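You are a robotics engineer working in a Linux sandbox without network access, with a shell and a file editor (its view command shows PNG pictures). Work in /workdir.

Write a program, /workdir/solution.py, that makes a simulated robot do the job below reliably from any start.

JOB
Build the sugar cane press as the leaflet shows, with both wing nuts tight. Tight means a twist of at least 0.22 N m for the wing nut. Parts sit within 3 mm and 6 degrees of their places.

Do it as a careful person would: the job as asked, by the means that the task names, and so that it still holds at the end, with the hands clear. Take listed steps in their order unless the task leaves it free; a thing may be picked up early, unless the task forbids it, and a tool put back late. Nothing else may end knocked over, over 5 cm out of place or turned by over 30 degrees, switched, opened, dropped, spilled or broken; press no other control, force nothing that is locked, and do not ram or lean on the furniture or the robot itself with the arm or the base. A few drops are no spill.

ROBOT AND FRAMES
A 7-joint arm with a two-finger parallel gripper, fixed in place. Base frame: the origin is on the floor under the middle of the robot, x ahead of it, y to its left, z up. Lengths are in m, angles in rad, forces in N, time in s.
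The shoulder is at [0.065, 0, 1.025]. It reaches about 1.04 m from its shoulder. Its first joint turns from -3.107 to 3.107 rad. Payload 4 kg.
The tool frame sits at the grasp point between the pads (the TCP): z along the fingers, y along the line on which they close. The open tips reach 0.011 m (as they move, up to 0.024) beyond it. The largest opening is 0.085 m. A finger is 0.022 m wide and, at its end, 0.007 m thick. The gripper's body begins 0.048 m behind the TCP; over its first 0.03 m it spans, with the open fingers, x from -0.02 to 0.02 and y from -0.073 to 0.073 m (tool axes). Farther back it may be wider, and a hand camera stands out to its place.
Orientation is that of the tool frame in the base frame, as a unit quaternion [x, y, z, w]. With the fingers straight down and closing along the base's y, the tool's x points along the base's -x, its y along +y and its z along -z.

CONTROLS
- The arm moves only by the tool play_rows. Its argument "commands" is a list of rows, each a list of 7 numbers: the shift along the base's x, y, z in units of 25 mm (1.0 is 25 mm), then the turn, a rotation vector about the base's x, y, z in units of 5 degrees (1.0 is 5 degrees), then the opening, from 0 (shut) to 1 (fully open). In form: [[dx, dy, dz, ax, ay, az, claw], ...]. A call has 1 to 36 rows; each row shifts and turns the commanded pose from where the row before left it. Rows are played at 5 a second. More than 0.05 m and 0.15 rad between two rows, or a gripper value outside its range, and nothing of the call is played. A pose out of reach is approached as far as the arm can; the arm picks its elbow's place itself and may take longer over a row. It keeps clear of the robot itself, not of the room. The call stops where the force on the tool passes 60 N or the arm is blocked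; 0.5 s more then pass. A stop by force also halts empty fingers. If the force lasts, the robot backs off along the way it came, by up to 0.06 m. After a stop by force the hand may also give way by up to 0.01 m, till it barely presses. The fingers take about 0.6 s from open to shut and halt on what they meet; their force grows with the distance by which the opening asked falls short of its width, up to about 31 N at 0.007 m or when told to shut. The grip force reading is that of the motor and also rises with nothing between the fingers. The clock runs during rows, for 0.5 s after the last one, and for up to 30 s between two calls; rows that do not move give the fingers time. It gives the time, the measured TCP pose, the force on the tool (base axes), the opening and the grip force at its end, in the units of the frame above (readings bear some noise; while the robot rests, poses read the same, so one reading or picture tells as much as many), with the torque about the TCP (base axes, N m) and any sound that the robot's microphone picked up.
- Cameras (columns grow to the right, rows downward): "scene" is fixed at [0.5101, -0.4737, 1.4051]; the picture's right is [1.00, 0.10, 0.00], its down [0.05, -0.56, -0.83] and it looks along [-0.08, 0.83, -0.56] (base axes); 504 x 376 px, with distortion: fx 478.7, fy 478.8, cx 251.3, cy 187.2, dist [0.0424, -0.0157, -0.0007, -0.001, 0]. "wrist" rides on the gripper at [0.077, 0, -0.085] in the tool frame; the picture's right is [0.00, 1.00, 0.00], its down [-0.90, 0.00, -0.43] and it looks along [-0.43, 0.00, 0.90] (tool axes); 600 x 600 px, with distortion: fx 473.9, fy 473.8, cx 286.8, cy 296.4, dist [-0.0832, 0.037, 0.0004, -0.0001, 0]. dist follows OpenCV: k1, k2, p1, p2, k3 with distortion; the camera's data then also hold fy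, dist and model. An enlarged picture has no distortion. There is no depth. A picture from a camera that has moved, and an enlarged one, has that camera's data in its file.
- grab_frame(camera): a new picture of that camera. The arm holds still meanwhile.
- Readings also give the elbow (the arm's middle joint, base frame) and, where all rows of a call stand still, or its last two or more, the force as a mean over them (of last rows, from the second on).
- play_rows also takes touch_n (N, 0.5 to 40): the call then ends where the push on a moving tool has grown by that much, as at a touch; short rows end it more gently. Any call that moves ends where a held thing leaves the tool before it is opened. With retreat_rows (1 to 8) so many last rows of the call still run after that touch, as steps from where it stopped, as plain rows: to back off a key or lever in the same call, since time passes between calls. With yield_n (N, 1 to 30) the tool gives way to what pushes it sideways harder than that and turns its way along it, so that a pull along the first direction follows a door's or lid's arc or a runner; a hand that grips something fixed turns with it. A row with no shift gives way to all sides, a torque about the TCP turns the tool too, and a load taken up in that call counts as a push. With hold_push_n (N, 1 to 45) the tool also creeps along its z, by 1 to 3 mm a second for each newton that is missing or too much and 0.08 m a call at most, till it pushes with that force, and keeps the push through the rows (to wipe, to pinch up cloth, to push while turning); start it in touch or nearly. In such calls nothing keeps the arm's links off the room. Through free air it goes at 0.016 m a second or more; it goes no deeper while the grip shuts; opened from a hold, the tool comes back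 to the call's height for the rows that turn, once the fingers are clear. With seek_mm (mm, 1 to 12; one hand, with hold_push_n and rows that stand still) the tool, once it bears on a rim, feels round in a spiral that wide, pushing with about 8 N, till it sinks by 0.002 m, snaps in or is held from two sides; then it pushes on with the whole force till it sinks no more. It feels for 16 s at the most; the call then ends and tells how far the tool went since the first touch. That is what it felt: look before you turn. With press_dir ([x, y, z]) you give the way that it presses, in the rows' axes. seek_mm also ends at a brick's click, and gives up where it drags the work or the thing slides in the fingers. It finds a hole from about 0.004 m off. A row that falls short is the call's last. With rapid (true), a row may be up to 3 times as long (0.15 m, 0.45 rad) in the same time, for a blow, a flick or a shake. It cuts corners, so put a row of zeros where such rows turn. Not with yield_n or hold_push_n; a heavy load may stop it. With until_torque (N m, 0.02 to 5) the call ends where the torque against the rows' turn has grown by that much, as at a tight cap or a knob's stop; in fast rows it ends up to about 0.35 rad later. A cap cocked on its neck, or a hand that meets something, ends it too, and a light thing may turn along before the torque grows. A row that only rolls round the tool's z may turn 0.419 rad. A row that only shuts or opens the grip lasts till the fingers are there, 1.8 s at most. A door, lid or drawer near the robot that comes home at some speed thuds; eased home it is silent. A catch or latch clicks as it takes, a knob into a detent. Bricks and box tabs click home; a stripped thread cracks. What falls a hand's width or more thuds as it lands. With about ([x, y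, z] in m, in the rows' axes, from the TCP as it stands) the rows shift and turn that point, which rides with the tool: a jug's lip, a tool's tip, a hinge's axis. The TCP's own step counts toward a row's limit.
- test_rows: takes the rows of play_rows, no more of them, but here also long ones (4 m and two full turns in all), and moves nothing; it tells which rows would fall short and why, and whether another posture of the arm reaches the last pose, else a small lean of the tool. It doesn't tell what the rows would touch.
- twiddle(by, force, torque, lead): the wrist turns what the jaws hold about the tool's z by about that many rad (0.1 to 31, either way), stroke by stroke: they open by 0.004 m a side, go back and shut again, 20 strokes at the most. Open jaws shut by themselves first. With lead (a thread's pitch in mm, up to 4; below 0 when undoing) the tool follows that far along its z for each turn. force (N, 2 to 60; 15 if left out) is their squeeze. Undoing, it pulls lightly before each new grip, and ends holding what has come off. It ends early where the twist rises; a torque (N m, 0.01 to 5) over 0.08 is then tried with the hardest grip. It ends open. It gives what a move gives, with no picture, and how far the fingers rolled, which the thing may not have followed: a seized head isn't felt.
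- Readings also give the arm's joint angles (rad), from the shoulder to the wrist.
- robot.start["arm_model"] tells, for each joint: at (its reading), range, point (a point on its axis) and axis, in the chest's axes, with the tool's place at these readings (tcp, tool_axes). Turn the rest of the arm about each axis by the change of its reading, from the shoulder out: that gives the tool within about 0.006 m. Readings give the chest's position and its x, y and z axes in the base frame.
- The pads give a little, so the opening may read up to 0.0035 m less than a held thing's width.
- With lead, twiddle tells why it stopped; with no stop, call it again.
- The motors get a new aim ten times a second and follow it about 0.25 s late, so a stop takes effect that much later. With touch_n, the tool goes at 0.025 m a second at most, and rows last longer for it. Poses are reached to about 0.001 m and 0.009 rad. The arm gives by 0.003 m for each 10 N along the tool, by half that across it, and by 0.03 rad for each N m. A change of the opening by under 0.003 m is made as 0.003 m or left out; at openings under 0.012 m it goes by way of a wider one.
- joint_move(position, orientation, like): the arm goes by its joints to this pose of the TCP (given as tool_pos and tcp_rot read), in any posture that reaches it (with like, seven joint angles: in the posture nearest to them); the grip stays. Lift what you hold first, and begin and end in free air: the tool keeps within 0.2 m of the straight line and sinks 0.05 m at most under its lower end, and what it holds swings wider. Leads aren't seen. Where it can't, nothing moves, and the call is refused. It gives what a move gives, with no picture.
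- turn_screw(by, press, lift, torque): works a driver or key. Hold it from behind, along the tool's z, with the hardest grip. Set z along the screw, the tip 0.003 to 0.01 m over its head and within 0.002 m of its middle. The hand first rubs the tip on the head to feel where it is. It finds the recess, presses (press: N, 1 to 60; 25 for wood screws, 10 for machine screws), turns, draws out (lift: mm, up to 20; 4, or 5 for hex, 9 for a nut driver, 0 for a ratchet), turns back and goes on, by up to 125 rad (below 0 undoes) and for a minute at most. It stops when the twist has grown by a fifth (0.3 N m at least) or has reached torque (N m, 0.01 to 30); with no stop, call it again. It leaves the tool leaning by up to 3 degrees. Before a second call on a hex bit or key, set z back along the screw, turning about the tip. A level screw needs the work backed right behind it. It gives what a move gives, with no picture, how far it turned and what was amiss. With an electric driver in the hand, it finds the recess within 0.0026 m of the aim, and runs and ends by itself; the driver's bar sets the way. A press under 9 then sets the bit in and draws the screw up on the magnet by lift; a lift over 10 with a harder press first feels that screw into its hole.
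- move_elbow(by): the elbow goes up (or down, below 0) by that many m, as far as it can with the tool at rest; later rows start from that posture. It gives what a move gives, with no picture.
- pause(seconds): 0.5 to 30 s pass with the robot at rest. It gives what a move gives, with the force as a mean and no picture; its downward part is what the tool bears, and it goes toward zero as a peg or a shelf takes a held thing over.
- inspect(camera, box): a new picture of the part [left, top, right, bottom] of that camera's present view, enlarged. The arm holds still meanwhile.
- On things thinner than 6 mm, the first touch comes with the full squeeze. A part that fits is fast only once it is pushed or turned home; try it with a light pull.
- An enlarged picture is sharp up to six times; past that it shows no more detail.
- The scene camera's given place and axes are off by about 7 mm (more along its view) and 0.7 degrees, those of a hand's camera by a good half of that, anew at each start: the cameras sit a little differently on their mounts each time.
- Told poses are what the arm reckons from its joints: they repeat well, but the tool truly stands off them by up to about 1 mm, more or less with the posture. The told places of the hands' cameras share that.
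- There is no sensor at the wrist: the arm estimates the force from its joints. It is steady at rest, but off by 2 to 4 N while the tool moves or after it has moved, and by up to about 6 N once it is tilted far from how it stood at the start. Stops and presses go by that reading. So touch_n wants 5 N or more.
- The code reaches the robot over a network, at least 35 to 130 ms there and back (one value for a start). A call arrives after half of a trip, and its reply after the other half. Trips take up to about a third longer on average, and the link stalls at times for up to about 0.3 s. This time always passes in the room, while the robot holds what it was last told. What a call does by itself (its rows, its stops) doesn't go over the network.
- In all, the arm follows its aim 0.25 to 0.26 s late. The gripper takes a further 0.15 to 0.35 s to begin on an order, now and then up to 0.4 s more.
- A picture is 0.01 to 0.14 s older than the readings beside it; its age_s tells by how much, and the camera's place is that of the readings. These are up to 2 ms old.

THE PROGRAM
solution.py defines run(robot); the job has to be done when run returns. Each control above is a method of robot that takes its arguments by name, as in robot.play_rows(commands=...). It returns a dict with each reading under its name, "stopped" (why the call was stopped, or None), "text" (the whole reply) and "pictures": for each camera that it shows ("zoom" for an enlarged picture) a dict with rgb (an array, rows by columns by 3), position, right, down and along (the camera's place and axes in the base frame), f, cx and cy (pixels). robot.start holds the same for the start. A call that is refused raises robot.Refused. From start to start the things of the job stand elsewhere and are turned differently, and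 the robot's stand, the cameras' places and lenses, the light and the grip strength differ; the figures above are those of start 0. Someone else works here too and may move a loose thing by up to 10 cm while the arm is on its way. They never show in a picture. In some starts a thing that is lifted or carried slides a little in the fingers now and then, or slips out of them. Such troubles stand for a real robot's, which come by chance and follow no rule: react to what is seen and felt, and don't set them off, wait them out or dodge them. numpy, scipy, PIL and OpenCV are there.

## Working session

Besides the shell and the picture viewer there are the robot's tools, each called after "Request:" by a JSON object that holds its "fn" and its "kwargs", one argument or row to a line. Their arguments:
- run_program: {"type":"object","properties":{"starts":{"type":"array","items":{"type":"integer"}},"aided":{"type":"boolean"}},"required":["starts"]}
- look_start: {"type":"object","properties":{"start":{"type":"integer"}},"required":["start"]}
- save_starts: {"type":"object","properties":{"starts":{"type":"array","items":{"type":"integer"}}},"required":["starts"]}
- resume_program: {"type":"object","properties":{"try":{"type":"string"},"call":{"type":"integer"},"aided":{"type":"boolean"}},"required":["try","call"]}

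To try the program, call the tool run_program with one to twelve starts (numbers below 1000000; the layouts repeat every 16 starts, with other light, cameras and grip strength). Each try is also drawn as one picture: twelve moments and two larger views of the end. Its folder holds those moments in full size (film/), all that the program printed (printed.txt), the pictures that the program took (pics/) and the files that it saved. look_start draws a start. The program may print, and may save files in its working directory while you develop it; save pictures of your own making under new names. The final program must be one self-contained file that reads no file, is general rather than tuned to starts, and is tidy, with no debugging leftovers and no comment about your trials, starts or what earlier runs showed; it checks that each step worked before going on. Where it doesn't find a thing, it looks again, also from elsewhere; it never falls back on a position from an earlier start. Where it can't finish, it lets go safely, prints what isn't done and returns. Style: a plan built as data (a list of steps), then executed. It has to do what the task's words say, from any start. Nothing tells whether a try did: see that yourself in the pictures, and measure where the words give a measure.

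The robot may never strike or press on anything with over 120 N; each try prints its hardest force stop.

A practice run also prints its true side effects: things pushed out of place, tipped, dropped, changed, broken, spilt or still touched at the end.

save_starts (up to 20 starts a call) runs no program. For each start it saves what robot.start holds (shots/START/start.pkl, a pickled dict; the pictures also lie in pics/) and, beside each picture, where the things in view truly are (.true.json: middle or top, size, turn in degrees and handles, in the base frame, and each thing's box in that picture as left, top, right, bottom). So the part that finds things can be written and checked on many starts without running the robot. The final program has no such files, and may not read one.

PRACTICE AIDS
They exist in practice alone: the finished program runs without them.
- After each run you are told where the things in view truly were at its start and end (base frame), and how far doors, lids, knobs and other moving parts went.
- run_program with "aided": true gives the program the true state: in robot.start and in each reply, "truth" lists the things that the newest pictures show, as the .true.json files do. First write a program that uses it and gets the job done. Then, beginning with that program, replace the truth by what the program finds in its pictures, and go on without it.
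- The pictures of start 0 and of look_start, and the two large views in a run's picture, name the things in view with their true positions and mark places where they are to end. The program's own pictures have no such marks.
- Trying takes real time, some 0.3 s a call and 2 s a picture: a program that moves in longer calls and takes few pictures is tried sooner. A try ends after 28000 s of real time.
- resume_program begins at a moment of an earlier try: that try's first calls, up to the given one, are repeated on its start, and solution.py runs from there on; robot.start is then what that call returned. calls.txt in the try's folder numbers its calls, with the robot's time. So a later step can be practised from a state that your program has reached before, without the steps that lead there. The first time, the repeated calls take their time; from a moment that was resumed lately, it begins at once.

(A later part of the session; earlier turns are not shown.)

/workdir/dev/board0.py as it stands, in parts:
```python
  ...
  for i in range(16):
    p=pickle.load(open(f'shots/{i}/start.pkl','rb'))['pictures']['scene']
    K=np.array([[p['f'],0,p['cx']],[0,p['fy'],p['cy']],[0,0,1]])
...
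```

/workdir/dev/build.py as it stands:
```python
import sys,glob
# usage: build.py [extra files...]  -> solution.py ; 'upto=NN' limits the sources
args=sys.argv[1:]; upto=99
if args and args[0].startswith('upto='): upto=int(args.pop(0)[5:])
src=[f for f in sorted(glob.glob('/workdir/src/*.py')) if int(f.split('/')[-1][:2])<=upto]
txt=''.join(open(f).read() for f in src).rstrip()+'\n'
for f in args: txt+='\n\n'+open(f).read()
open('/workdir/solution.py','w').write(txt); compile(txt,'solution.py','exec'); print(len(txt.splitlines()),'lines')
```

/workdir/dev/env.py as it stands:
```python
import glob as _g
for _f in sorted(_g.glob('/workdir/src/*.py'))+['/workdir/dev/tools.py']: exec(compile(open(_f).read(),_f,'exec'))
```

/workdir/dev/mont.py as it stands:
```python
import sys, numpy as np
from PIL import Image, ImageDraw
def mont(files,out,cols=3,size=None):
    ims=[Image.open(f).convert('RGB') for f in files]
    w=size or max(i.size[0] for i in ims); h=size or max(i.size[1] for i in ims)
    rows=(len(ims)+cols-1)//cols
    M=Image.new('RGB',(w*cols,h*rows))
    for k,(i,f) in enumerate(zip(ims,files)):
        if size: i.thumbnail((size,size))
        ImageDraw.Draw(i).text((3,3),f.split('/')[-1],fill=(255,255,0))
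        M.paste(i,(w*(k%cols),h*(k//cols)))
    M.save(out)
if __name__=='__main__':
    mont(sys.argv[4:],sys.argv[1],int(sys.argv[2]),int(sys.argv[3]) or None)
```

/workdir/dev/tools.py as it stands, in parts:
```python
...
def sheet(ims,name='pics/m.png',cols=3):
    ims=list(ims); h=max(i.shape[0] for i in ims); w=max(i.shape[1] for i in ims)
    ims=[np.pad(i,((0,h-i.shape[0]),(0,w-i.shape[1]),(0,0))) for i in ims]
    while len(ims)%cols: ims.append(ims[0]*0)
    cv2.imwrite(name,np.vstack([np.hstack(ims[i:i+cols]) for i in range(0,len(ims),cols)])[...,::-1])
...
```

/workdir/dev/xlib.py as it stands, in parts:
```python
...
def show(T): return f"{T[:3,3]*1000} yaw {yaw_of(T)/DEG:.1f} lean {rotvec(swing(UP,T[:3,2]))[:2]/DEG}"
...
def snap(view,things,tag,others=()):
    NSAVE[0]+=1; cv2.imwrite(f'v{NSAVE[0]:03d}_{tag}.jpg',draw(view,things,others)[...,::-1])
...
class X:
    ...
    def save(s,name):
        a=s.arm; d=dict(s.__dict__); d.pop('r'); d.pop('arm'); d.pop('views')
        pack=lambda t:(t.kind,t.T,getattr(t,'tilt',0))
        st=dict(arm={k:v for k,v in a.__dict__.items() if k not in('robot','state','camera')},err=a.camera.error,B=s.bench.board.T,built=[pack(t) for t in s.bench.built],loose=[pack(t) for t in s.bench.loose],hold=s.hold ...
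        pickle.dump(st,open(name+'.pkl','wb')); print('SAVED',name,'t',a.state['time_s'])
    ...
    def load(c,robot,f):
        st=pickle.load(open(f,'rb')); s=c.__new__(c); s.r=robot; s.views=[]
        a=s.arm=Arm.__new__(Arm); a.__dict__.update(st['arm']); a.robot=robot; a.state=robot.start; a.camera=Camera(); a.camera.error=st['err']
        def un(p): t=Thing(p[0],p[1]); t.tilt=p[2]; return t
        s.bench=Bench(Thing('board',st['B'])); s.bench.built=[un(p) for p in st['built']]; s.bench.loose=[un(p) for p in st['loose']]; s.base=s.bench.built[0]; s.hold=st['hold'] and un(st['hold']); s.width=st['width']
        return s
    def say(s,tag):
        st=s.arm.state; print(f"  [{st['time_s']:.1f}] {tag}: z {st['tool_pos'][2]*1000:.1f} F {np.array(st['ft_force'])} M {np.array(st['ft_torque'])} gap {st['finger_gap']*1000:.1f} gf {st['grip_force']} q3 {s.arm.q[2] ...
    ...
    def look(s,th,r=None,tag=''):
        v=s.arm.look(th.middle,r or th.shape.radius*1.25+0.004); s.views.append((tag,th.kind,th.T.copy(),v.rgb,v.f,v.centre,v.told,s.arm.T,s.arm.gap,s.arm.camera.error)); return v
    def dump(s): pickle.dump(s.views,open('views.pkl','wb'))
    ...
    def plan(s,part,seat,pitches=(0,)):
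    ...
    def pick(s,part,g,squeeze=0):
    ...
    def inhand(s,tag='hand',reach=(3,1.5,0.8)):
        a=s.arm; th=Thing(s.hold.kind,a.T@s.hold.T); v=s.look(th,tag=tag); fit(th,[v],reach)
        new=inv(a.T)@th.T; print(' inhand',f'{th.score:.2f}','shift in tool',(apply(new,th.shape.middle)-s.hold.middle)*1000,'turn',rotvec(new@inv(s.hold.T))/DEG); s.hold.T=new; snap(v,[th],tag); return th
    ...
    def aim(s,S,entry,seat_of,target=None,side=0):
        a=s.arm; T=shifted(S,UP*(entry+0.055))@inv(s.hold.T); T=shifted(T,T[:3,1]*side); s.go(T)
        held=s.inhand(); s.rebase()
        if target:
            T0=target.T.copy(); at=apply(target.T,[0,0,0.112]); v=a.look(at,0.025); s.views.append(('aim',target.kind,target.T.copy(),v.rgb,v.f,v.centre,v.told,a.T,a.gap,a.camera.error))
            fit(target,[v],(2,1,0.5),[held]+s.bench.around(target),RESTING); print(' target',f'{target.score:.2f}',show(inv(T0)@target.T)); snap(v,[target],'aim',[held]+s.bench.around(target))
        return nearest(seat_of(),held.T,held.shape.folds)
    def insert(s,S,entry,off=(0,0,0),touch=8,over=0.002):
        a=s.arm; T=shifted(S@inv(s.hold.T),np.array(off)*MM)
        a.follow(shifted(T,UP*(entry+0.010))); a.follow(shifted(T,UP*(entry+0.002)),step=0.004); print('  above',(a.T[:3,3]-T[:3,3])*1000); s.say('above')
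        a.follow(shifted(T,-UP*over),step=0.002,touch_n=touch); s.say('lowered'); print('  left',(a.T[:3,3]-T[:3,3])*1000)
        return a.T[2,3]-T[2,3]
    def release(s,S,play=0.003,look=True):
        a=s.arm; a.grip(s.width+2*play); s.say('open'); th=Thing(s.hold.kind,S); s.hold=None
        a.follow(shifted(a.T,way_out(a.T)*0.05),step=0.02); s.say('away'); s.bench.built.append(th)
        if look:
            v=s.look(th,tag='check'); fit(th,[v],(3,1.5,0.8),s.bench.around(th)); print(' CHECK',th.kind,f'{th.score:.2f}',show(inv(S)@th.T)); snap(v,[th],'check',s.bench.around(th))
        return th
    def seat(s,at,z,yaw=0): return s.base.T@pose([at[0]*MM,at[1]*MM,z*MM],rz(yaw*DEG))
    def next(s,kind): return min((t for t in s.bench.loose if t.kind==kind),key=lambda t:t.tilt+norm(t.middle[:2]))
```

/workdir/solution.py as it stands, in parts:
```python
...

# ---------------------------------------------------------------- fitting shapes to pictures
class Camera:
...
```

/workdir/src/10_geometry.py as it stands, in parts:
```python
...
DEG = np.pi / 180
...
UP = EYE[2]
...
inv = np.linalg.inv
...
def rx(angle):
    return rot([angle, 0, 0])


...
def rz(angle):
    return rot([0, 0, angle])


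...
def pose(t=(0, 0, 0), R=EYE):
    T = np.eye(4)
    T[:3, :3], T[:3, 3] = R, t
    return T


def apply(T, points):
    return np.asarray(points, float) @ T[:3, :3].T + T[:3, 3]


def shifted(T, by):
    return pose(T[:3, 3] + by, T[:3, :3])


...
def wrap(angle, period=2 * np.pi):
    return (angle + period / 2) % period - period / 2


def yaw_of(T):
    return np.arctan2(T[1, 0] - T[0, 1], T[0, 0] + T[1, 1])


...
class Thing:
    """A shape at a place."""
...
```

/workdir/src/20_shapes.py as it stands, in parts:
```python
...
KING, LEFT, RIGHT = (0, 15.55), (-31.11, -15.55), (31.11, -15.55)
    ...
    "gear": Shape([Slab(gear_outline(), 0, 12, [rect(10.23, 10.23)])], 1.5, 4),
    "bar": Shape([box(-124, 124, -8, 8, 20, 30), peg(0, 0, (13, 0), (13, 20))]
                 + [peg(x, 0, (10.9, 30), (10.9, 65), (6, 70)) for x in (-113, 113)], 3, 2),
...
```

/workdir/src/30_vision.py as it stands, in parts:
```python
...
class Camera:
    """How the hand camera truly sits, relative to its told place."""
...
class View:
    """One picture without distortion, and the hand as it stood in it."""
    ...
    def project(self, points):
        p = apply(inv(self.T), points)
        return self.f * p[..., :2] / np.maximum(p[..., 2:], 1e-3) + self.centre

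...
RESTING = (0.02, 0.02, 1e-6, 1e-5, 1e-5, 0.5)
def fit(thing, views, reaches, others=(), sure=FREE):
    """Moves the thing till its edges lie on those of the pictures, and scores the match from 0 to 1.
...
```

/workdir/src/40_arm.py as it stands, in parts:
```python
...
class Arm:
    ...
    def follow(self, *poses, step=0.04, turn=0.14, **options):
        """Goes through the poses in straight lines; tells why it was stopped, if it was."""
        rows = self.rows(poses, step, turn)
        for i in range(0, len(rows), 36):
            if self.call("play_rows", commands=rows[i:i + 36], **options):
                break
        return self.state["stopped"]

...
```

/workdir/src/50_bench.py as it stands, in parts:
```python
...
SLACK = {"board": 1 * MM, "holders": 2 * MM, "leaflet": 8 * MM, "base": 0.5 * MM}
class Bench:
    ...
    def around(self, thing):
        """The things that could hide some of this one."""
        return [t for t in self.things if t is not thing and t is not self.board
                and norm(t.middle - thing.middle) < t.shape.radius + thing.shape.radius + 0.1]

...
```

```bash
cd /workdir && cat > dev/x3.py <<'E'
def run(robot):
    x=X.load(robot,'/workdir/runs/017_start6/gears.pkl'); a=x.arm; rollers=[t for t in x.bench.built if t.kind=='roller']
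    x.bench.built.pop(); x.bench.built.pop(-2); king=x.bench.built[-1]
    g=Thing('gear',pose([0.43,-0.406,0.752],rz(-104*DEG))); g.tilt=0; x.bench.loose.append(g)
    try:
        r=rollers[1]; p=g; seat=lambda:r.T@pose([0,0,0.1009]); gr,S=x.plan(p,seat()); x.pick(p,gr)
        if a.gap<0.04: return
        S=x.aim(S,0.0271,seat,r); print('  roller in base',show(inv(x.base.T)@r.T))
        if a.gap<0.04: return
        held=Thing('gear',a.T@x.hold.T); v=x.look(king,tag='king'); fit(king,[v],(2,1,0.5),[held]+x.bench.around(king),RESTING); print('king',king.score,show(inv(x.base.T)@king.T)); snap(v,[king],'king',[held])
        T=S@inv(x.hold.T)
        a.follow(shifted(T,UP*0.037)); a.follow(shifted(T,UP*0.029),step=0.004); x.say('above')
        a.follow(shifted(T,UP*0.015),step=0.002,touch_n=10); x.say('engaged'); print('  left',(a.T[:3,3]-T[:3,3])*1000)
        d=wrap(11.25*DEG-yaw_of(inv(x.base.T)@king.T)-yaw_of(inv(x.base.T)@S),22.5*DEG); print('turn',d/DEG)
        S=S@pose(R=rz(d)); T=S@inv(x.hold.T)
        a.follow(shifted(T,UP*0.015)); x.say('turned'); x.inhand(); x.save('mesh')
        a.follow(shifted(T,-UP*0.003),step=0.002,touch_n=10); x.say('lowered'); print('  left',(a.T[:3,3]-T[:3,3])*1000)
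        x.release(S); x.save('gear2')
        p=x.next('bar'); seat=lambda:x.seat(KING,131.5,yaw_of(inv(x.base.T)@king.T)/DEG-round(yaw_of(inv(x.base.T)@king.T)/DEG/90)*90)
        gr,S=x.plan(p,seat()); x.pick(p,gr)
        if a.gap<0.01: return
        S=x.aim(S,0.015,seat,rollers[0],0.025); print('  roller in base',show(inv(x.base.T)@rollers[0].T))
        S[:2,3]=rollers[0].T[:2,3]
        x.insert(S,0.015,touch=10,over=0.003); x.release(S); x.save('bar')
    finally: x.dump()
E
python3 dev/build.py dev/xlib.py dev/x3.py
```

```text
842 lines
```

Request:
{"fn": "resume_program", "kwargs": {
  "try": "017_start6",
  "call": 243,
  "aided": true
}}

```text
start 6: the program ran to its end; ended at 357 s after 8 calls; force stops 0; side effects: none; picture: runs/018_start6/film.png
truly, at the start (base frame, m): red press base middle [0.486, -0.034, 0.817], turned -89.0 degrees; brass bush middle [0.285, 0.183, 0.762], turned -143.0 degrees; brass bush middle [0.294, 0.237, 0.762], turned 82.0 degrees; fluted roller middle [0.485, 0.255, 0.816], turned 171.0 degrees; iron gear middle [0.377, -0.225, 0.758], turned -142.0 degrees; brass bush middle [0.398, 0.346, 0.762], turned 57.0 degrees; brass bush middle [0.488, 0.353, 0.762], turned -4.0 degrees; fluted roller middle [0.567, 0.389, 0.816], turned -23.0 degrees; iron gear middle [0.277, -0.257, 0.756], turned -135.0 degrees; brass bush middle [0.542, 0.3, 0.762], turned 156.0 degrees; brass bush middle [0.613, 0.246, 0.762], turned -46.0 degrees; fluted roller middle [0.562, 0.151, 0.816], turned 128.0 degrees; iron gear middle [0.43, -0.406, 0.758], turned -104.0 degrees; red top plate middle [0.568, -0.303, 0.766], turned -89.0 degrees; turning bar middle [0.336, -0.036, 0.787], turned -89.0 degrees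; wing nut middle [0.597, -0.045, 0.76], turned -144.0 degrees
truly, at the end (base frame, m): red press base middle [0.486, -0.034, 0.817], turned -89.0 degrees; fluted roller middle [0.511, -0.033, 0.84], turned 91.0 degrees; iron gear middle [0.511, -0.033, 0.882], turned -179.0 degrees; fluted roller middle [0.481, -0.064, 0.84], turned -168.0 degrees; iron gear middle [0.276, -0.257, 0.755], turned -136.0 degrees; brass bush middle [0.48, -0.004, 0.866], turned 47.0 degrees; brass bush middle [0.633, 0.191, 0.753], turned -40.0 degrees; fluted roller middle [0.48, -0.003, 0.84], turned 13.0 degrees; iron gear middle [0.43, -0.418, 0.758], turned -102.0 degrees; red top plate middle [0.495, -0.034, 0.862], turned -90.0 degrees; turning bar middle [0.336, -0.036, 0.787], turned -89.0 degrees; wing nut middle [0.595, -0.046, 0.76], turned -144.0 degrees; wing nut middle [0.37, -0.46, 0.76], turned -119.0 degrees; bar rest middle [0.34, -0.036, 0.762], turned -89.0 degrees; green work board middle [0.451, -0.034, 0.756], turned -89.0 degrees
 look gear 0.10 [  0.77 -10.06 -29.5 ] yaw 0.0 lean [-3.38 -3.76]
 look gear 0.07 [  0.85 -10.24 -30.37] yaw 0.0 lean [-1.96 -3.95]
  [354.1] down: z 781.2 F [2.3 0.7 2.3] M [0.06 0.28 0.03] gap 58.8 gf 0.7 q3 -0.02 q7 0.64 stop=stopped in row 4: the force on the tool changed by as much a 
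  err [  0.25   1.54 -35.41] yaw -0.0 lean [-0.03 -1.12]
  [355.9] grip: z 788.1 F [ 3.1  0.  -0.4] M [ 0.14  0.54 -0.01] gap 0.0 gf 27.2 q3 -0.04 q7 0.65 stop=stopped in row 1: the held thing left the tool; the commande 
  [356.9] lift: z 817.5 F [ 2.3 -0.3  0.8] M [ 0.11  0.36 -0.05] gap 0.0 gf 27.2 q3 -0.04 q7 0.65 stop= 
 inhand 0.07 shift in tool [  5.55   0.68 -11.51] turn [ 1.55 -2.02 -2.23]
```

```bash
cd /workdir && sed -i 's/0.43,-0.406,0.752\],rz(-104/0.43,-0.418,0.752],rz(-102/' dev/x3.py && python3 dev/build.py dev/xlib.py dev/x3.py
```

```text
842 lines
```

Request:
{"fn": "resume_program", "kwargs": {
  "try": "017_start6",
  "call": 243,
  "aided": true
}}

```text
start 6: the program crashed; ended at 374 s after 22 calls; force stops 0; side effects: none; picture: runs/019_start6/film.png
truly, at the start (base frame, m): red press base middle [0.486, -0.034, 0.817], turned -89.0 degrees; brass bush middle [0.285, 0.183, 0.762], turned -143.0 degrees; brass bush middle [0.294, 0.237, 0.762], turned 82.0 degrees; fluted roller middle [0.485, 0.255, 0.816], turned 171.0 degrees; iron gear middle [0.377, -0.225, 0.758], turned -142.0 degrees; brass bush middle [0.398, 0.346, 0.762], turned 57.0 degrees; brass bush middle [0.488, 0.353, 0.762], turned -4.0 degrees; fluted roller middle [0.567, 0.389, 0.816], turned -23.0 degrees; iron gear middle [0.277, -0.257, 0.756], turned -135.0 degrees; brass bush middle [0.542, 0.3, 0.762], turned 156.0 degrees; brass bush middle [0.613, 0.246, 0.762], turned -46.0 degrees; fluted roller middle [0.562, 0.151, 0.816], turned 128.0 degrees; iron gear middle [0.43, -0.406, 0.758], turned -104.0 degrees; red top plate middle [0.568, -0.303, 0.766], turned -89.0 degrees; turning bar middle [0.336, -0.036, 0.787],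 turned -89.0 degrees; wing nut middle [0.597, -0.045, 0.76], turned -144.0 degrees
truly, at the end (base frame, m): red press base middle [0.486, -0.034, 0.817], turned -89.0 degrees; fluted roller middle [0.511, -0.033, 0.84], turned 91.0 degrees; iron gear middle [0.511, -0.033, 0.882], turned -180.0 degrees; brass bush middle [0.511, -0.034, 0.866], turned -120.0 degrees; fluted roller middle [0.481, -0.064, 0.84], turned -168.0 degrees; iron gear middle [0.276, -0.257, 0.755], turned -136.0 degrees; brass bush middle [0.48, -0.003, 0.866], turned 45.0 degrees; brass bush middle [0.633, 0.191, 0.753], turned -40.0 degrees; fluted roller middle [0.48, -0.003, 0.84], turned 13.0 degrees; iron gear middle [0.48, -0.003, 0.882], turned -78.0 degrees; red top plate middle [0.495, -0.034, 0.862], turned -90.0 degrees; turning bar middle [0.336, -0.036, 0.787], turned -89.0 degrees; wing nut middle [0.595, -0.046, 0.76], turned -144.0 degrees; wing nut middle [0.37, -0.46, 0.76], turned -119.0 degrees; green work board middle [0.451, -0.034, 0.756], turned -89.0 degrees; bar rest middle [0.34, -0.036, 0.762], turned -89.0 degrees
 look gear 0.72 [-3.71 -1.99  0.77] yaw -1.9 lean [-0.2  -0.01]
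 look gear 0.65 [-3.3  -1.92  1.92] yaw -1.9 lean [ 0.04 -0.45]
  [355.6] down: z 777.1 F [ 5.3  0.6 -2.5] M [-0.08  0.77  0.07] gap 58.8 gf 0.1 q3 0.21 q7 -0.62 stop= 
  err [-0.17  0.53  1.07] yaw -0.1 lean [0.13 0.12]
  [357.3] grip: z 777.1 F [ 4.8  0.5 -2.5] M [0.06 0.69 0.03] gap 48.0 gf 32.9 q3 0.20 q7 -0.61 stop= 
  [358.4] lift: z 807.2 F [ 2.9  2.4 -1.4] M [-0.28  0.29 -0.02] gap 48.0 gf 33.6 q3 0.22 q7 -0.62 stop= 
 inhand 0.71 shift in tool [-1.13  1.12  0.66] turn [-0.14 -0.45 -0.02]
 inhand 0.73 shift in tool [-0.19 -0.07  0.55] turn [-0.09 -0.06 -0.06]
 base 0.66 [-0.19  0.08 -0.53] yaw 0.1 lean [0. 0.]
 target 0.39 [-0.97  0.26  0.  ] yaw 4.3 lean [ 0.01 -0.01]
  roller in base [-31.34 -15.47  18.6 ] yaw 106.1 lean [ 0.15 -0.15]
king 0.7072021375406702 [ -0.74  14.8  120.24] yaw -89.8 lean [-0.09 -0.09]
  [365.3] above: z 929.0 F [ 3.5  0.2 -1.5] M [0.06 0.55 0.18] gap 48.0 gf 33.8 q3 -0.01 q7 -1.07 stop= 
  [367.3] engaged: z 914.6 F [ 1.8  0.2 -1.8] M [-0.06  0.32  0.  ] gap 48.0 gf 33.4 q3 -0.00 q7 -1.09 stop= 
  left [-0.01 -0.48 14.43]
turn -5.106374885585873
  [368.1] turned: z 915.2 F [ 1.1  1.6 -1. ] M [-0.32  0.12  0.07] gap 48.0 gf 34.2 q3 0.02 q7 -1.16 stop= 
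 inhand 0.70 shift in tool [ 0.42 -0.35 -0.7 ] turn [-0.03  0.15 -0.02]
SAVED mesh t 368.1
  [370.8] lowered: z 901.1 F [ 0.8 -0.3  6.6] M [0.01 0.36 0.11] gap 48.0 gf 33.7 q3 0.02 q7 -1.16 stop= 
  left [-0.08  0.16  0.93]
  [372.8] open: z 901.1 F [2.8 0.1 0.9] M [-0.01  0.34  0.07] gap 54.4 gf 0.1 q3 0.02 q7 -1.16 stop= 
  [373.9] away: z 948.2 F [ 2.8 -0.2 -3.4] M [ 0.17  0.32 -0.03] gap 54.4 gf 0.1 q3 0.03 q7 -1.16 stop= 
 CHECK gear 0.75 [0.15 0.53 1.28] yaw 0.1 lean [-0.27  0.03]
SAVED gear2 t 373.9
NO PLAN 0
Traceback (most recent call last):
  File "solution.py", line 837, in run
    gr,S=x.plan(p,seat()); x.pick(p,gr)
    ^^^^
TypeError: cannot unpack non-iterable NoneType object
```

```bash
cd /workdir && tail -3 runs/019_start6/calls.txt && cat > dev/x4.py <<'E'
def run(robot):
    x=X.load(robot,'/workdir/runs/019_start6/gear2.pkl'); a=x.arm; rollers=[t for t in x.bench.built if t.kind=='roller']
    king=[t for t in x.bench.built if t.kind=='gear'][0]; SLACK['bar']=0.0005
    try:
        p=x.next('bar'); seat=lambda:x.seat(KING,131.5,yaw_of(inv(x.base.T)@king.T)/DEG-round(yaw_of(inv(x.base.T)@king.T)/DEG/90)*90)
        gr,S=x.plan(p,seat()); x.pick(p,gr)
        if a.gap<0.01: return
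        S=x.aim(S,0.015,seat,rollers[0],0.025); print('  roller in base',show(inv(x.base.T)@rollers[0].T))
        S[:2,3]=rollers[0].T[:2,3]
        x.insert(S,0.015,touch=10,over=0.003); x.release(S); x.save('bar')
    finally: x.dump()
E
python3 dev/build.py dev/xlib.py dev/x4.py
```

```text
263 372.8 s play_rows
264 373.9 s play_rows
265 374.0 s inspect
828 lines
```

Request:
{"fn": "resume_program", "kwargs": {
  "try": "019_start6",
  "call": 265,
  "aided": true
}}

```text
start 6: the program ran to its end; ended at 393 s after 18 calls; force stops 0; side effects: none; picture: runs/020_start6/film.png
truly, at the start (base frame, m): red press base middle [0.486, -0.034, 0.817], turned -89.0 degrees; brass bush middle [0.285, 0.183, 0.762], turned -143.0 degrees; brass bush middle [0.294, 0.237, 0.762], turned 82.0 degrees; fluted roller middle [0.485, 0.255, 0.816], turned 171.0 degrees; iron gear middle [0.377, -0.225, 0.758], turned -142.0 degrees; brass bush middle [0.398, 0.346, 0.762], turned 57.0 degrees; brass bush middle [0.488, 0.353, 0.762], turned -4.0 degrees; fluted roller middle [0.567, 0.389, 0.816], turned -23.0 degrees; iron gear middle [0.277, -0.257, 0.756], turned -135.0 degrees; brass bush middle [0.542, 0.3, 0.762], turned 156.0 degrees; brass bush middle [0.613, 0.246, 0.762], turned -46.0 degrees; fluted roller middle [0.562, 0.151, 0.816], turned 128.0 degrees; iron gear middle [0.43, -0.406, 0.758], turned -104.0 degrees; red top plate middle [0.568, -0.303, 0.766], turned -89.0 degrees; turning bar middle [0.336, -0.036, 0.787], turned -89.0 degrees; wing nut middle [0.597, -0.045, 0.76], turned -144.0 degrees
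truly, at the end (base frame, m): red press base middle [0.486, -0.034, 0.817], turned -89.0 degrees; iron gear middle [0.511, -0.033, 0.882], turned -180.0 degrees; fluted roller middle [0.481, -0.064, 0.84], turned -168.0 degrees; iron gear middle [0.276, -0.257, 0.755], turned -136.0 degrees; brass bush middle [0.633, 0.191, 0.753], turned -40.0 degrees; fluted roller middle [0.48, -0.003, 0.84], turned 13.0 degrees; iron gear middle [0.48, -0.003, 0.882], turned -78.0 degrees; red top plate middle [0.495, -0.034, 0.862], turned -90.0 degrees; turning bar middle [0.511, -0.033, 0.923], turned -89.0 degrees; wing nut middle [0.595, -0.046, 0.76], turned -144.0 degrees; wing nut middle [0.37, -0.46, 0.76], turned -119.0 degrees; green work board middle [0.451, -0.034, 0.756], turned -89.0 degrees; bar rest middle [0.34, -0.036, 0.762], turned -89.0 degrees; cane press leaflet middle [0.774, 0.219, 0.873], turned -94.0 degrees
 look bar 0.72 [ 1.27 -0.54  3.98] yaw -0.3 lean [ 0.14 -1.16]
 look bar 0.71 [ 0.78 -0.72  3.14] yaw -0.4 lean [-0.03 -0.53]
  [379.6] down: z 800.3 F [ 2.9  0.6 -0.7] M [-0.08  0.32  0.  ] gap 26.4 gf 0.1 q3 0.09 q7 -1.34 stop= 
  err [ 0.34 -0.49  0.03] yaw -0.2 lean [0.11 0.04]
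  [381.0] grip: z 800.6 F [3.9 0.2 0.1] M [0.   0.45 0.04] gap 18.0 gf 33.9 q3 0.09 q7 -1.34 stop= 
  [382.0] lift: z 830.5 F [ 1.7  1.1 -3.2] M [ 0.01  0.32 -0.01] gap 18.0 gf 33.6 q3 0.11 q7 -1.36 stop= 
 inhand 0.75 shift in tool [-0.08 -0.63 -0.25] turn [-2.27 -0.33  0.04]
 inhand 0.76 shift in tool [-2.23  0.14  1.73] turn [-0.17 -0.3  -0.13]
 base 0.60 [-0.16 -0.2   0.35] yaw -0.0 lean [-0.  0.]
 target 0.47 [-0.83  1.    0.  ] yaw -1.0 lean [-0.01  0.  ]
  roller in base [-1.48 14.88 18.6 ] yaw -179.8 lean [0.04 0.29]
  above [-0.03 -0.82 16.45]
  [387.3] above: z 951.5 F [ 2.8  2.5 -2.7] M [-0.3   0.29  0.08] gap 18.0 gf 33.8 q3 0.11 q7 -1.44 stop= 
  [389.8] lowered: z 936.4 F [1.6 3.2 6.1] M [-0.29  0.66 -0.08] gap 18.0 gf 34.2 q3 0.11 q7 -1.44 stop= 
  left [-0.03  0.78  1.35]
  [391.6] open: z 936.6 F [3.1 3.2 0.9] M [-0.32  0.48 -0.08] gap 22.4 gf 0.2 q3 0.11 q7 -1.44 stop= 
  [392.8] away: z 983.2 F [ 2.4  1.8 -2.2] M [-0.35  0.31 -0.04] gap 22.4 gf 0.0 q3 0.12 q7 -1.45 stop= 
 CHECK bar 0.60 [ 0.49 -0.54 -4.59] yaw 0.6 lean [-1.87  5.68]
SAVED bar t 392.8
```

```bash
cd /workdir && ls runs/020_start6 runs/020_start6/film && python3 dev/mont.py pics/m.png 3 600 runs/020_start6/v00[1-6]*.jpg
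```

```text
runs/020_start6:
bar.pkl
calls.txt
film
film.png
pics
printed.txt
solution.py
v001_pick.jpg
v002_lifted.jpg
v003_hand.jpg
v004_base.jpg
v005_aim.jpg
v006_check.jpg
views.pkl

runs/020_start6/film:
00_348s.png
01_348s.png
02_367s.png
03_367s.png
04_367s.png
05_367s.png
06_387s.png
07_387s.png
08_387s.png
09_387s.png
10_393s.png
11_393s.png
```

View /workdir/pics/m.png

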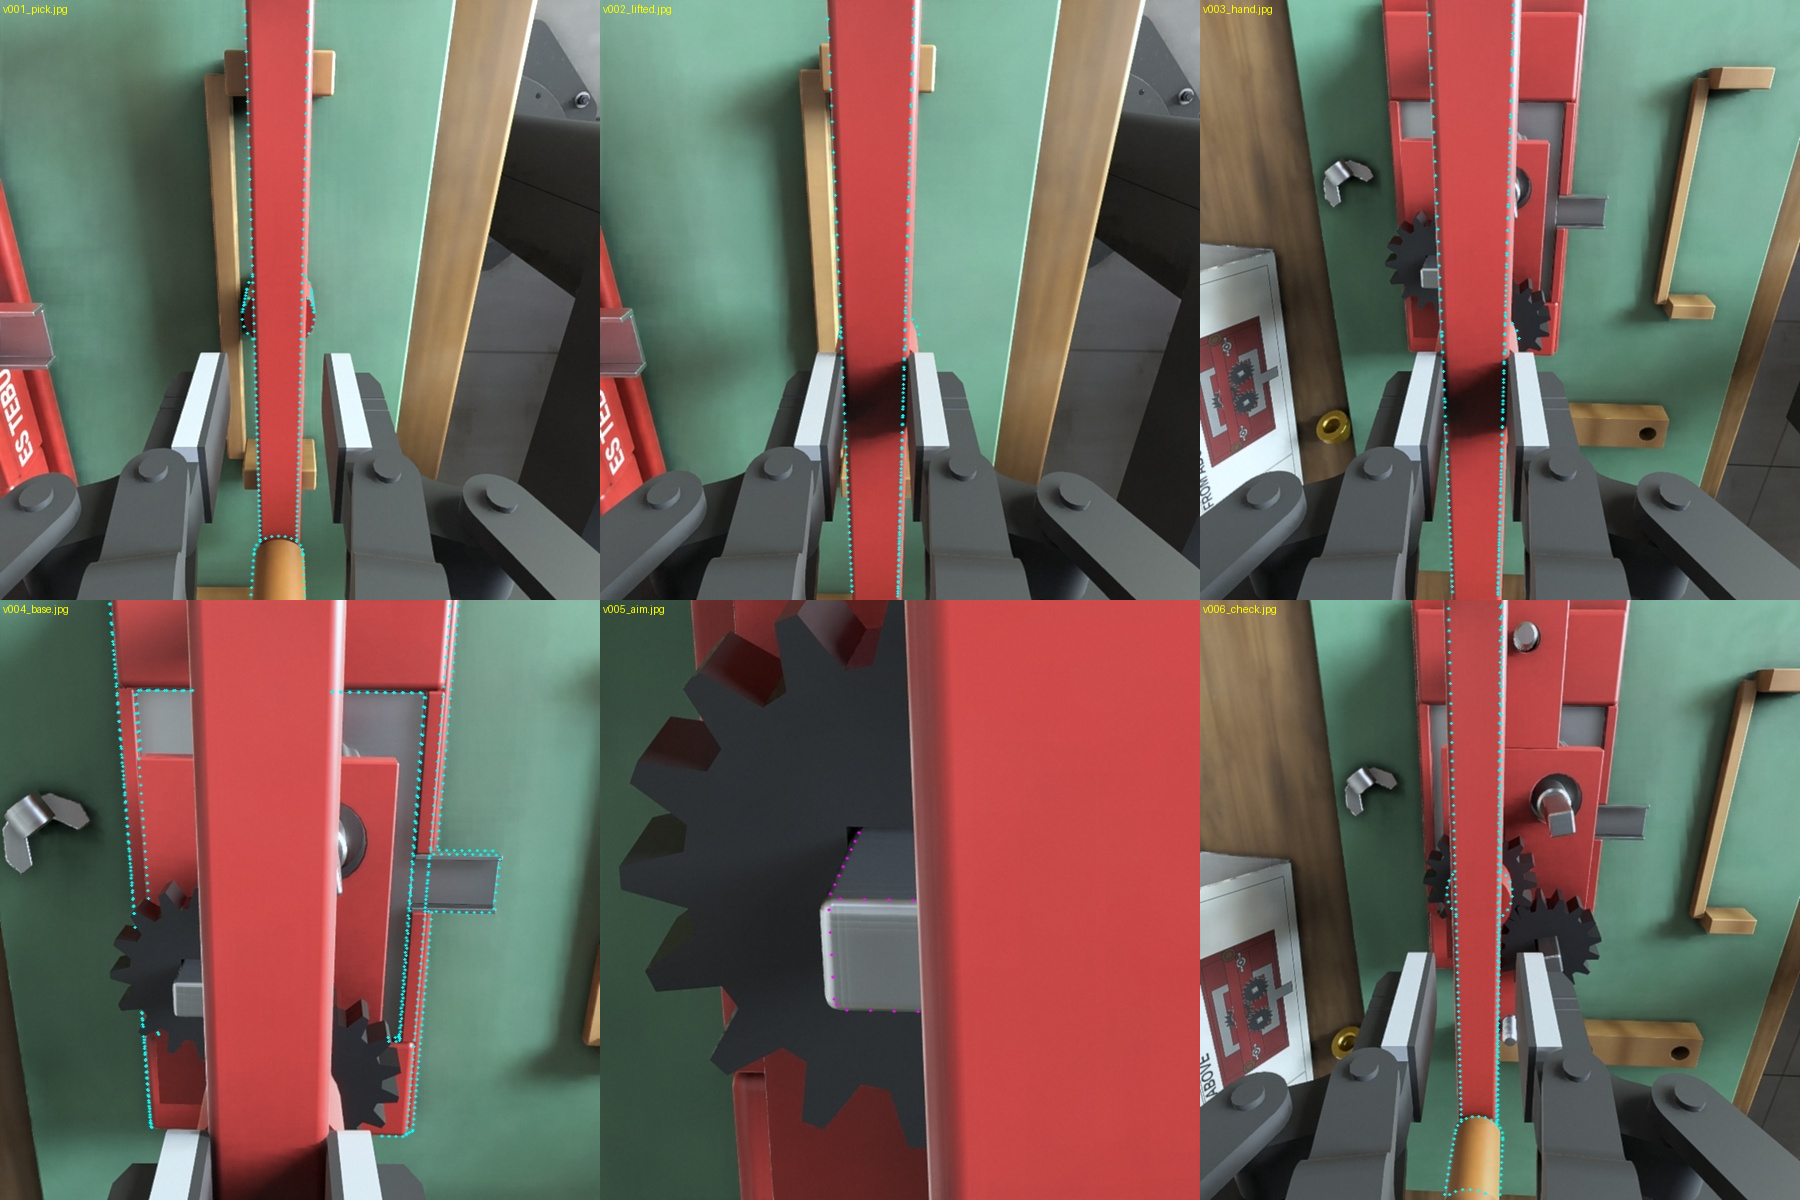

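View /workdir/runs/020_start6/film.png

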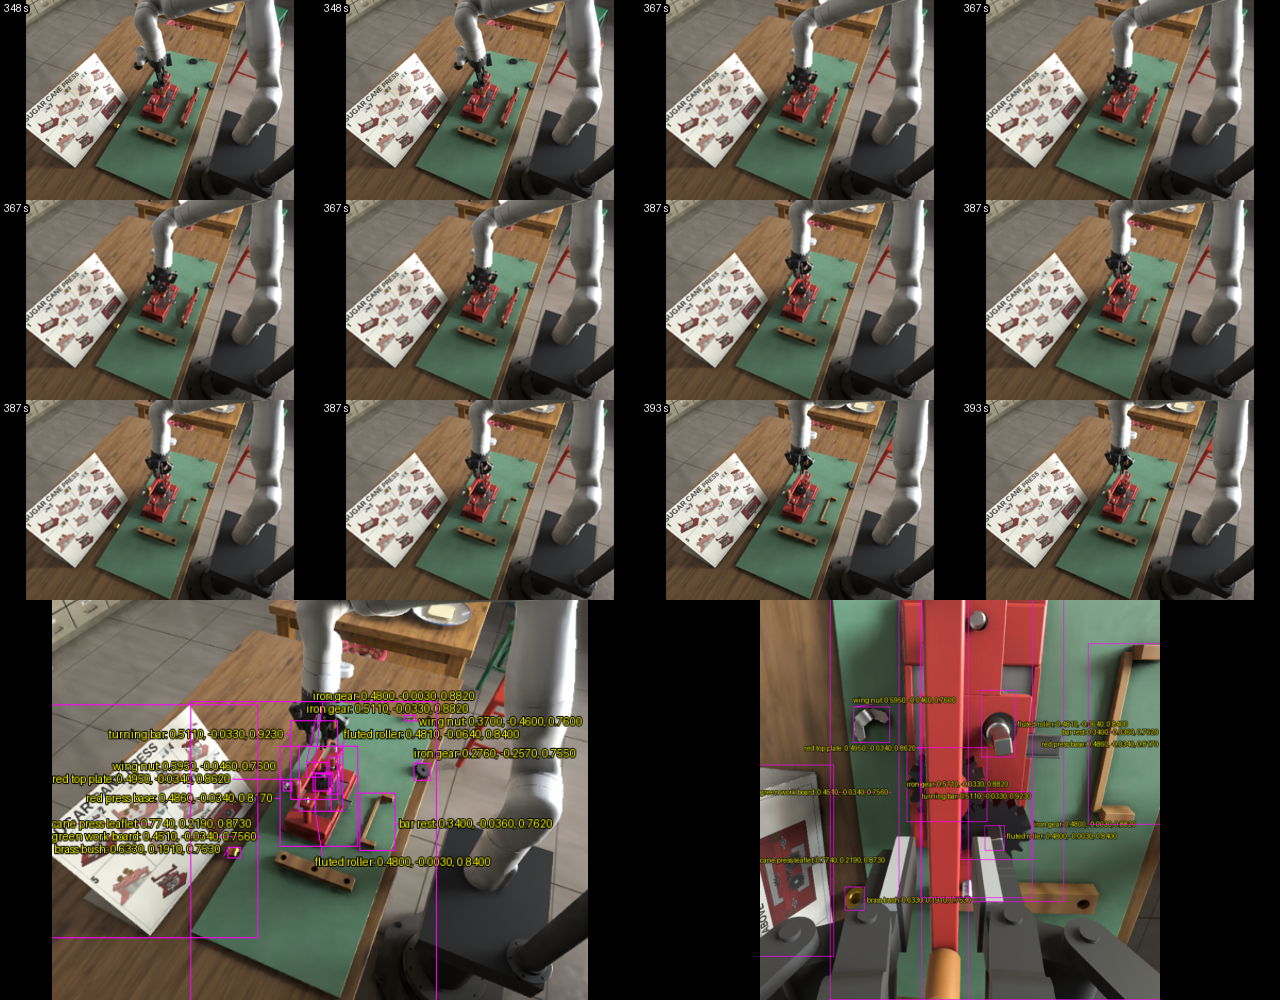

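```bash
cd /workdir && sed -i 's/box(-124, 124, -8, 8, 20, 30)/box(-124, 124, -8.8, 8.8, 20, 30)/' src/20_shapes.py && python3 - <<'E'
exec(open('dev/env.py').read())
ims=[]
for i in list(range(16))+[16,17,18,25]:
    p=pickle.load(open(f'shots/{i}/start.pkl','rb'))['pictures']['scene']
    im=cv2.resize(p['rgb'],(400,300)).copy(); cv2.putText(im,str(i),(5,20),0,0.7,(255,255,0),2); ims.append(im)
sheet(ims,cols=5)
for f in glob.glob('shots/*/pics/*.true.json'):
    for t in json.load(open(f))['things']:
        if 'leaflet' in t['name'] or 'board' in t['name']: print(f,t)
P=pickle.load(open('runs/009_start0/pics.pkl','rb')); print(type(P),len(P))
E
grep -n "def run" -A25 runs/009_start0/solution.py | head -60
```

```text
<class 'list'> 5
74:def run(robot):
75-    a=Arm(robot)
76-    sc=robot.start['pictures']['scene']
77-    p=[x for x in robot.start['truth'] if 'plate' in x['name']][0]
78-    R=rz(D(p['yaw'])); B=pose(np.r_[p['centre'][:2],0.752]-R@[0.27,0.08,0],R); yb=D(p['yaw'])
79-    V=a.T; V[2,3]=1.12; a.go(V)
80-    for x,yaw in ((-0.3,0),(0,0),(0.3,0),(0.3,180),(0,180),(-0.3,180)):
81-        P=(B@[x,-0.06,0,1])[:3]
82-        T=view_pose(P,0.47,yb+D(yaw),D(18))
83-        T[:3,3]+=T[:3,:3]@[-0.06,0,0]
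84-        if not a.jump(T): print('skip',x,yaw); continue
85-        z=robot.inspect(camera='wrist',box=[0,0,600,600])['pictures']['zoom']; a.pics.append(dict(z,tag='survey',T=a.T,gap=a.last['finger_gap'],B=B))
86-    a.save()
```

View /workdir/pics/m.png

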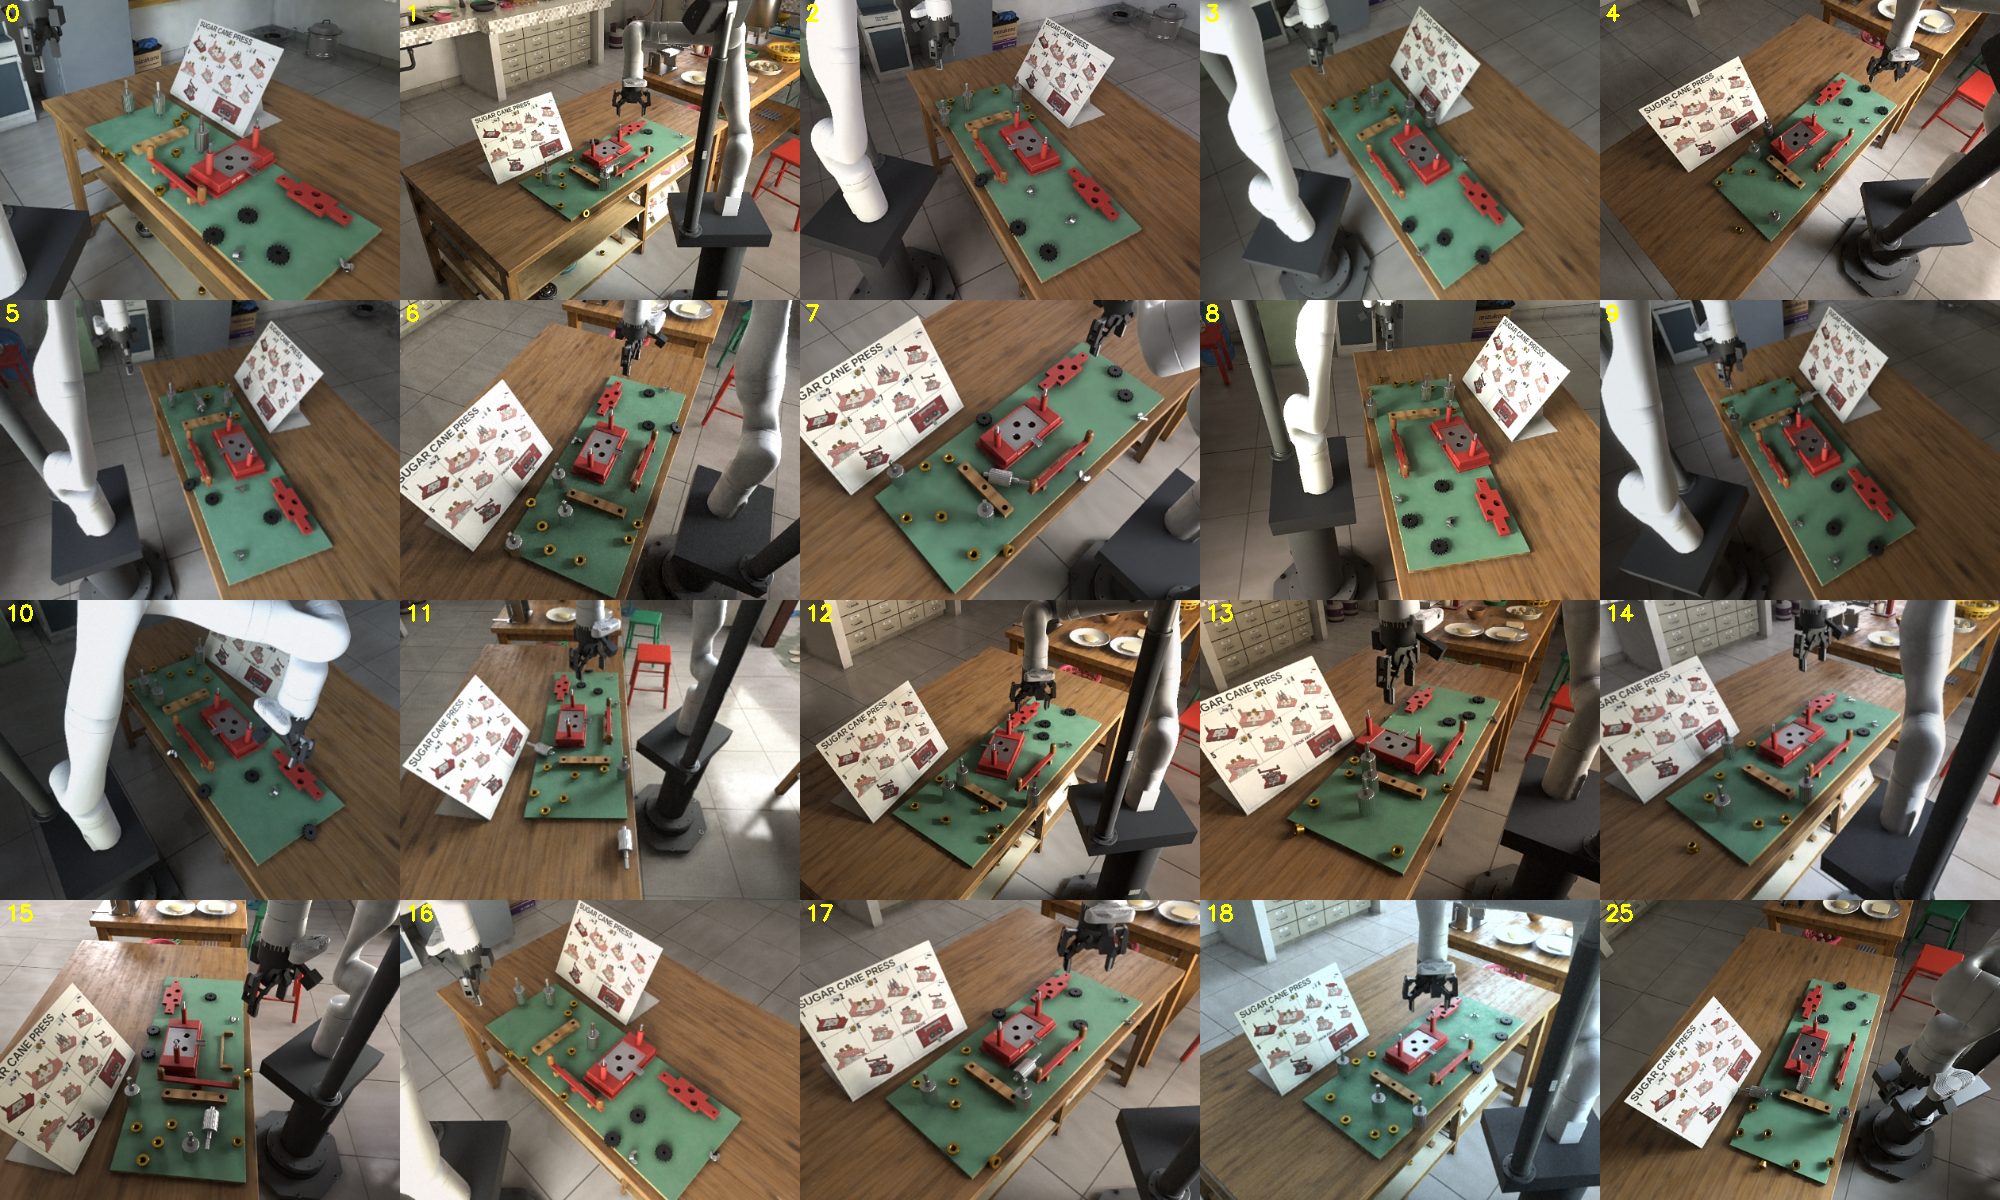

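```bash
cd /workdir && cat > dev/leaf0.py <<'E'
exec(open('dev/env.py').read())
def scene(i):
    p=pickle.load(open(f'shots/{i}/start.pkl','rb'))['pictures']['scene']
    K=np.array([[p['f'],0,p['cx']],[0,p['fy'],p['cy']],[0,0,1]]); K2=K.copy(); K2[1,1]=p['f']
    return View(dict(p,rgb=cv2.undistort(p['rgb'],K,np.array(p['dist']),None,K2)),Camera())
def boardT(i):
    t=json.load(open(f'shots/{i}/pics/000_scene.true.json'))['things']
    p=[x for x in t if 'plate' in x['name']][0]
    R=rz(p['yaw']*DEG); return pose(np.r_[p['centre'][:2],0.752]-R@[0.27,0.115,0],R)
ALL=list(range(16))+[16,17,18,25,27,31,41,100,1001,5003]
if __name__=='__main__':
  C={0:[(199,19),(285,50),(243,138),(170,96)],2:[(239,19),(313,59),(273,128),(215,78)],3:[(219,6),(283,60),(248,129),(206,72)],5:[(269,21),(325,73),(271,133),(236,76)],8:[(303,16),(370,72),(311,142),(262,74)],16:[(185,0),(264,38),(228,122),(156,71)],12:[(15,142),(107,81),(144,151),(74,224)],1:[(68,105),(156,92),(173,156),(98,183)],11:[(5,168),(77,75),(128,137),(84,222)]}
  for i,c in C.items():
    v=scene(i); s=np.array(v.rgb.shape[1::-1])/[400,300]; c=np.array(c)*s; B=boardT(i)
    def corners(x):
        T=B@pose([x[0],x[1],-0.012],rz(x[2])@rx(x[3])); return apply(T,[[-x[4]/2,x[5],0],[x[4]/2,x[5],0],[x[4]/2,0,0],[-x[4]/2,0,0]])
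    r=least_squares(lambda x:(v.project(corners(x))-c).ravel(),[-0.2,0.25,0,1,0.4,0.3]); x=r.x
    print(i,v.rgb.shape,np.round(x*[1000,1000,1/DEG,1/DEG,1000,1000]),round(r.cost,1))
  a=[]
  for i in range(16):
    B=boardT(i)
    for t in json.load(open(f'shots/{i}/pics/000_scene.true.json'))['things']: a.append(apply(inv(B),t['centre']))
    print(i,np.round(apply(inv(B),[0.065,0,0.752])[:2],2),round(yaw_of(B)/DEG),end='; ')
  print(np.min(a,0),np.max(a,0))
E
python3 dev/leaf0.py
```

```text
0 (376, 504, 3) [-262.  204.   -0.   60.  416.  306.] 3.3
2 (376, 504, 3) [-251.  266.    4.   65.  439.  291.] 1.3
3 (376, 504, 3) [-236.  243.   -4.   77.  389.  332.] 14.6
5 (376, 504, 3) [-271.  237.   -2.   61.  423.  299.] 4.7
8 (376, 504, 3) [-245.  292.    5.   59.  459.  302.] 4.6
16 (376, 504, 3) [-290.  229.    2.   56.  398.  317.] 15.1
12 (376, 504, 3) [-288.  234.    7.   63.  410.  317.] 6.4
1 (376, 504, 3) [-297.  216.  -15.   55.  399.  345.] 38.4
11 (376, 504, 3) [-240.  282.   -9.   66.  415.  308.] 10.0
0 [ 0.02 -0.55] -45; 1 [ 0.07 -0.55] -45; 2 [ 0.01 -0.51] -46; 3 [ 0.02 -0.45] -45; 4 [ 0.07 -0.5 ] -46; 5 [ 0.12 -0.49] -90; 6 [-0.04 -0.38] -89; 7 [ 0.12 -0.44] -90; 8 [ 0.07 -0.38] -90; 9 [ 0.12 -0.45] -45; 10 [ 0.12 -0.49] -90; 11 [ 0.01 -0.46] -44; 12 [ 0.12 -0.45] -45; 13 [ 0.02 -0.44] -90; 14 [-0.08 -0.38] -90; 15 [ 0.06 -0.45] -45; [-0.5282 -0.1806 -0.002 ] [0.4411 0.178  0.066 ]
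```

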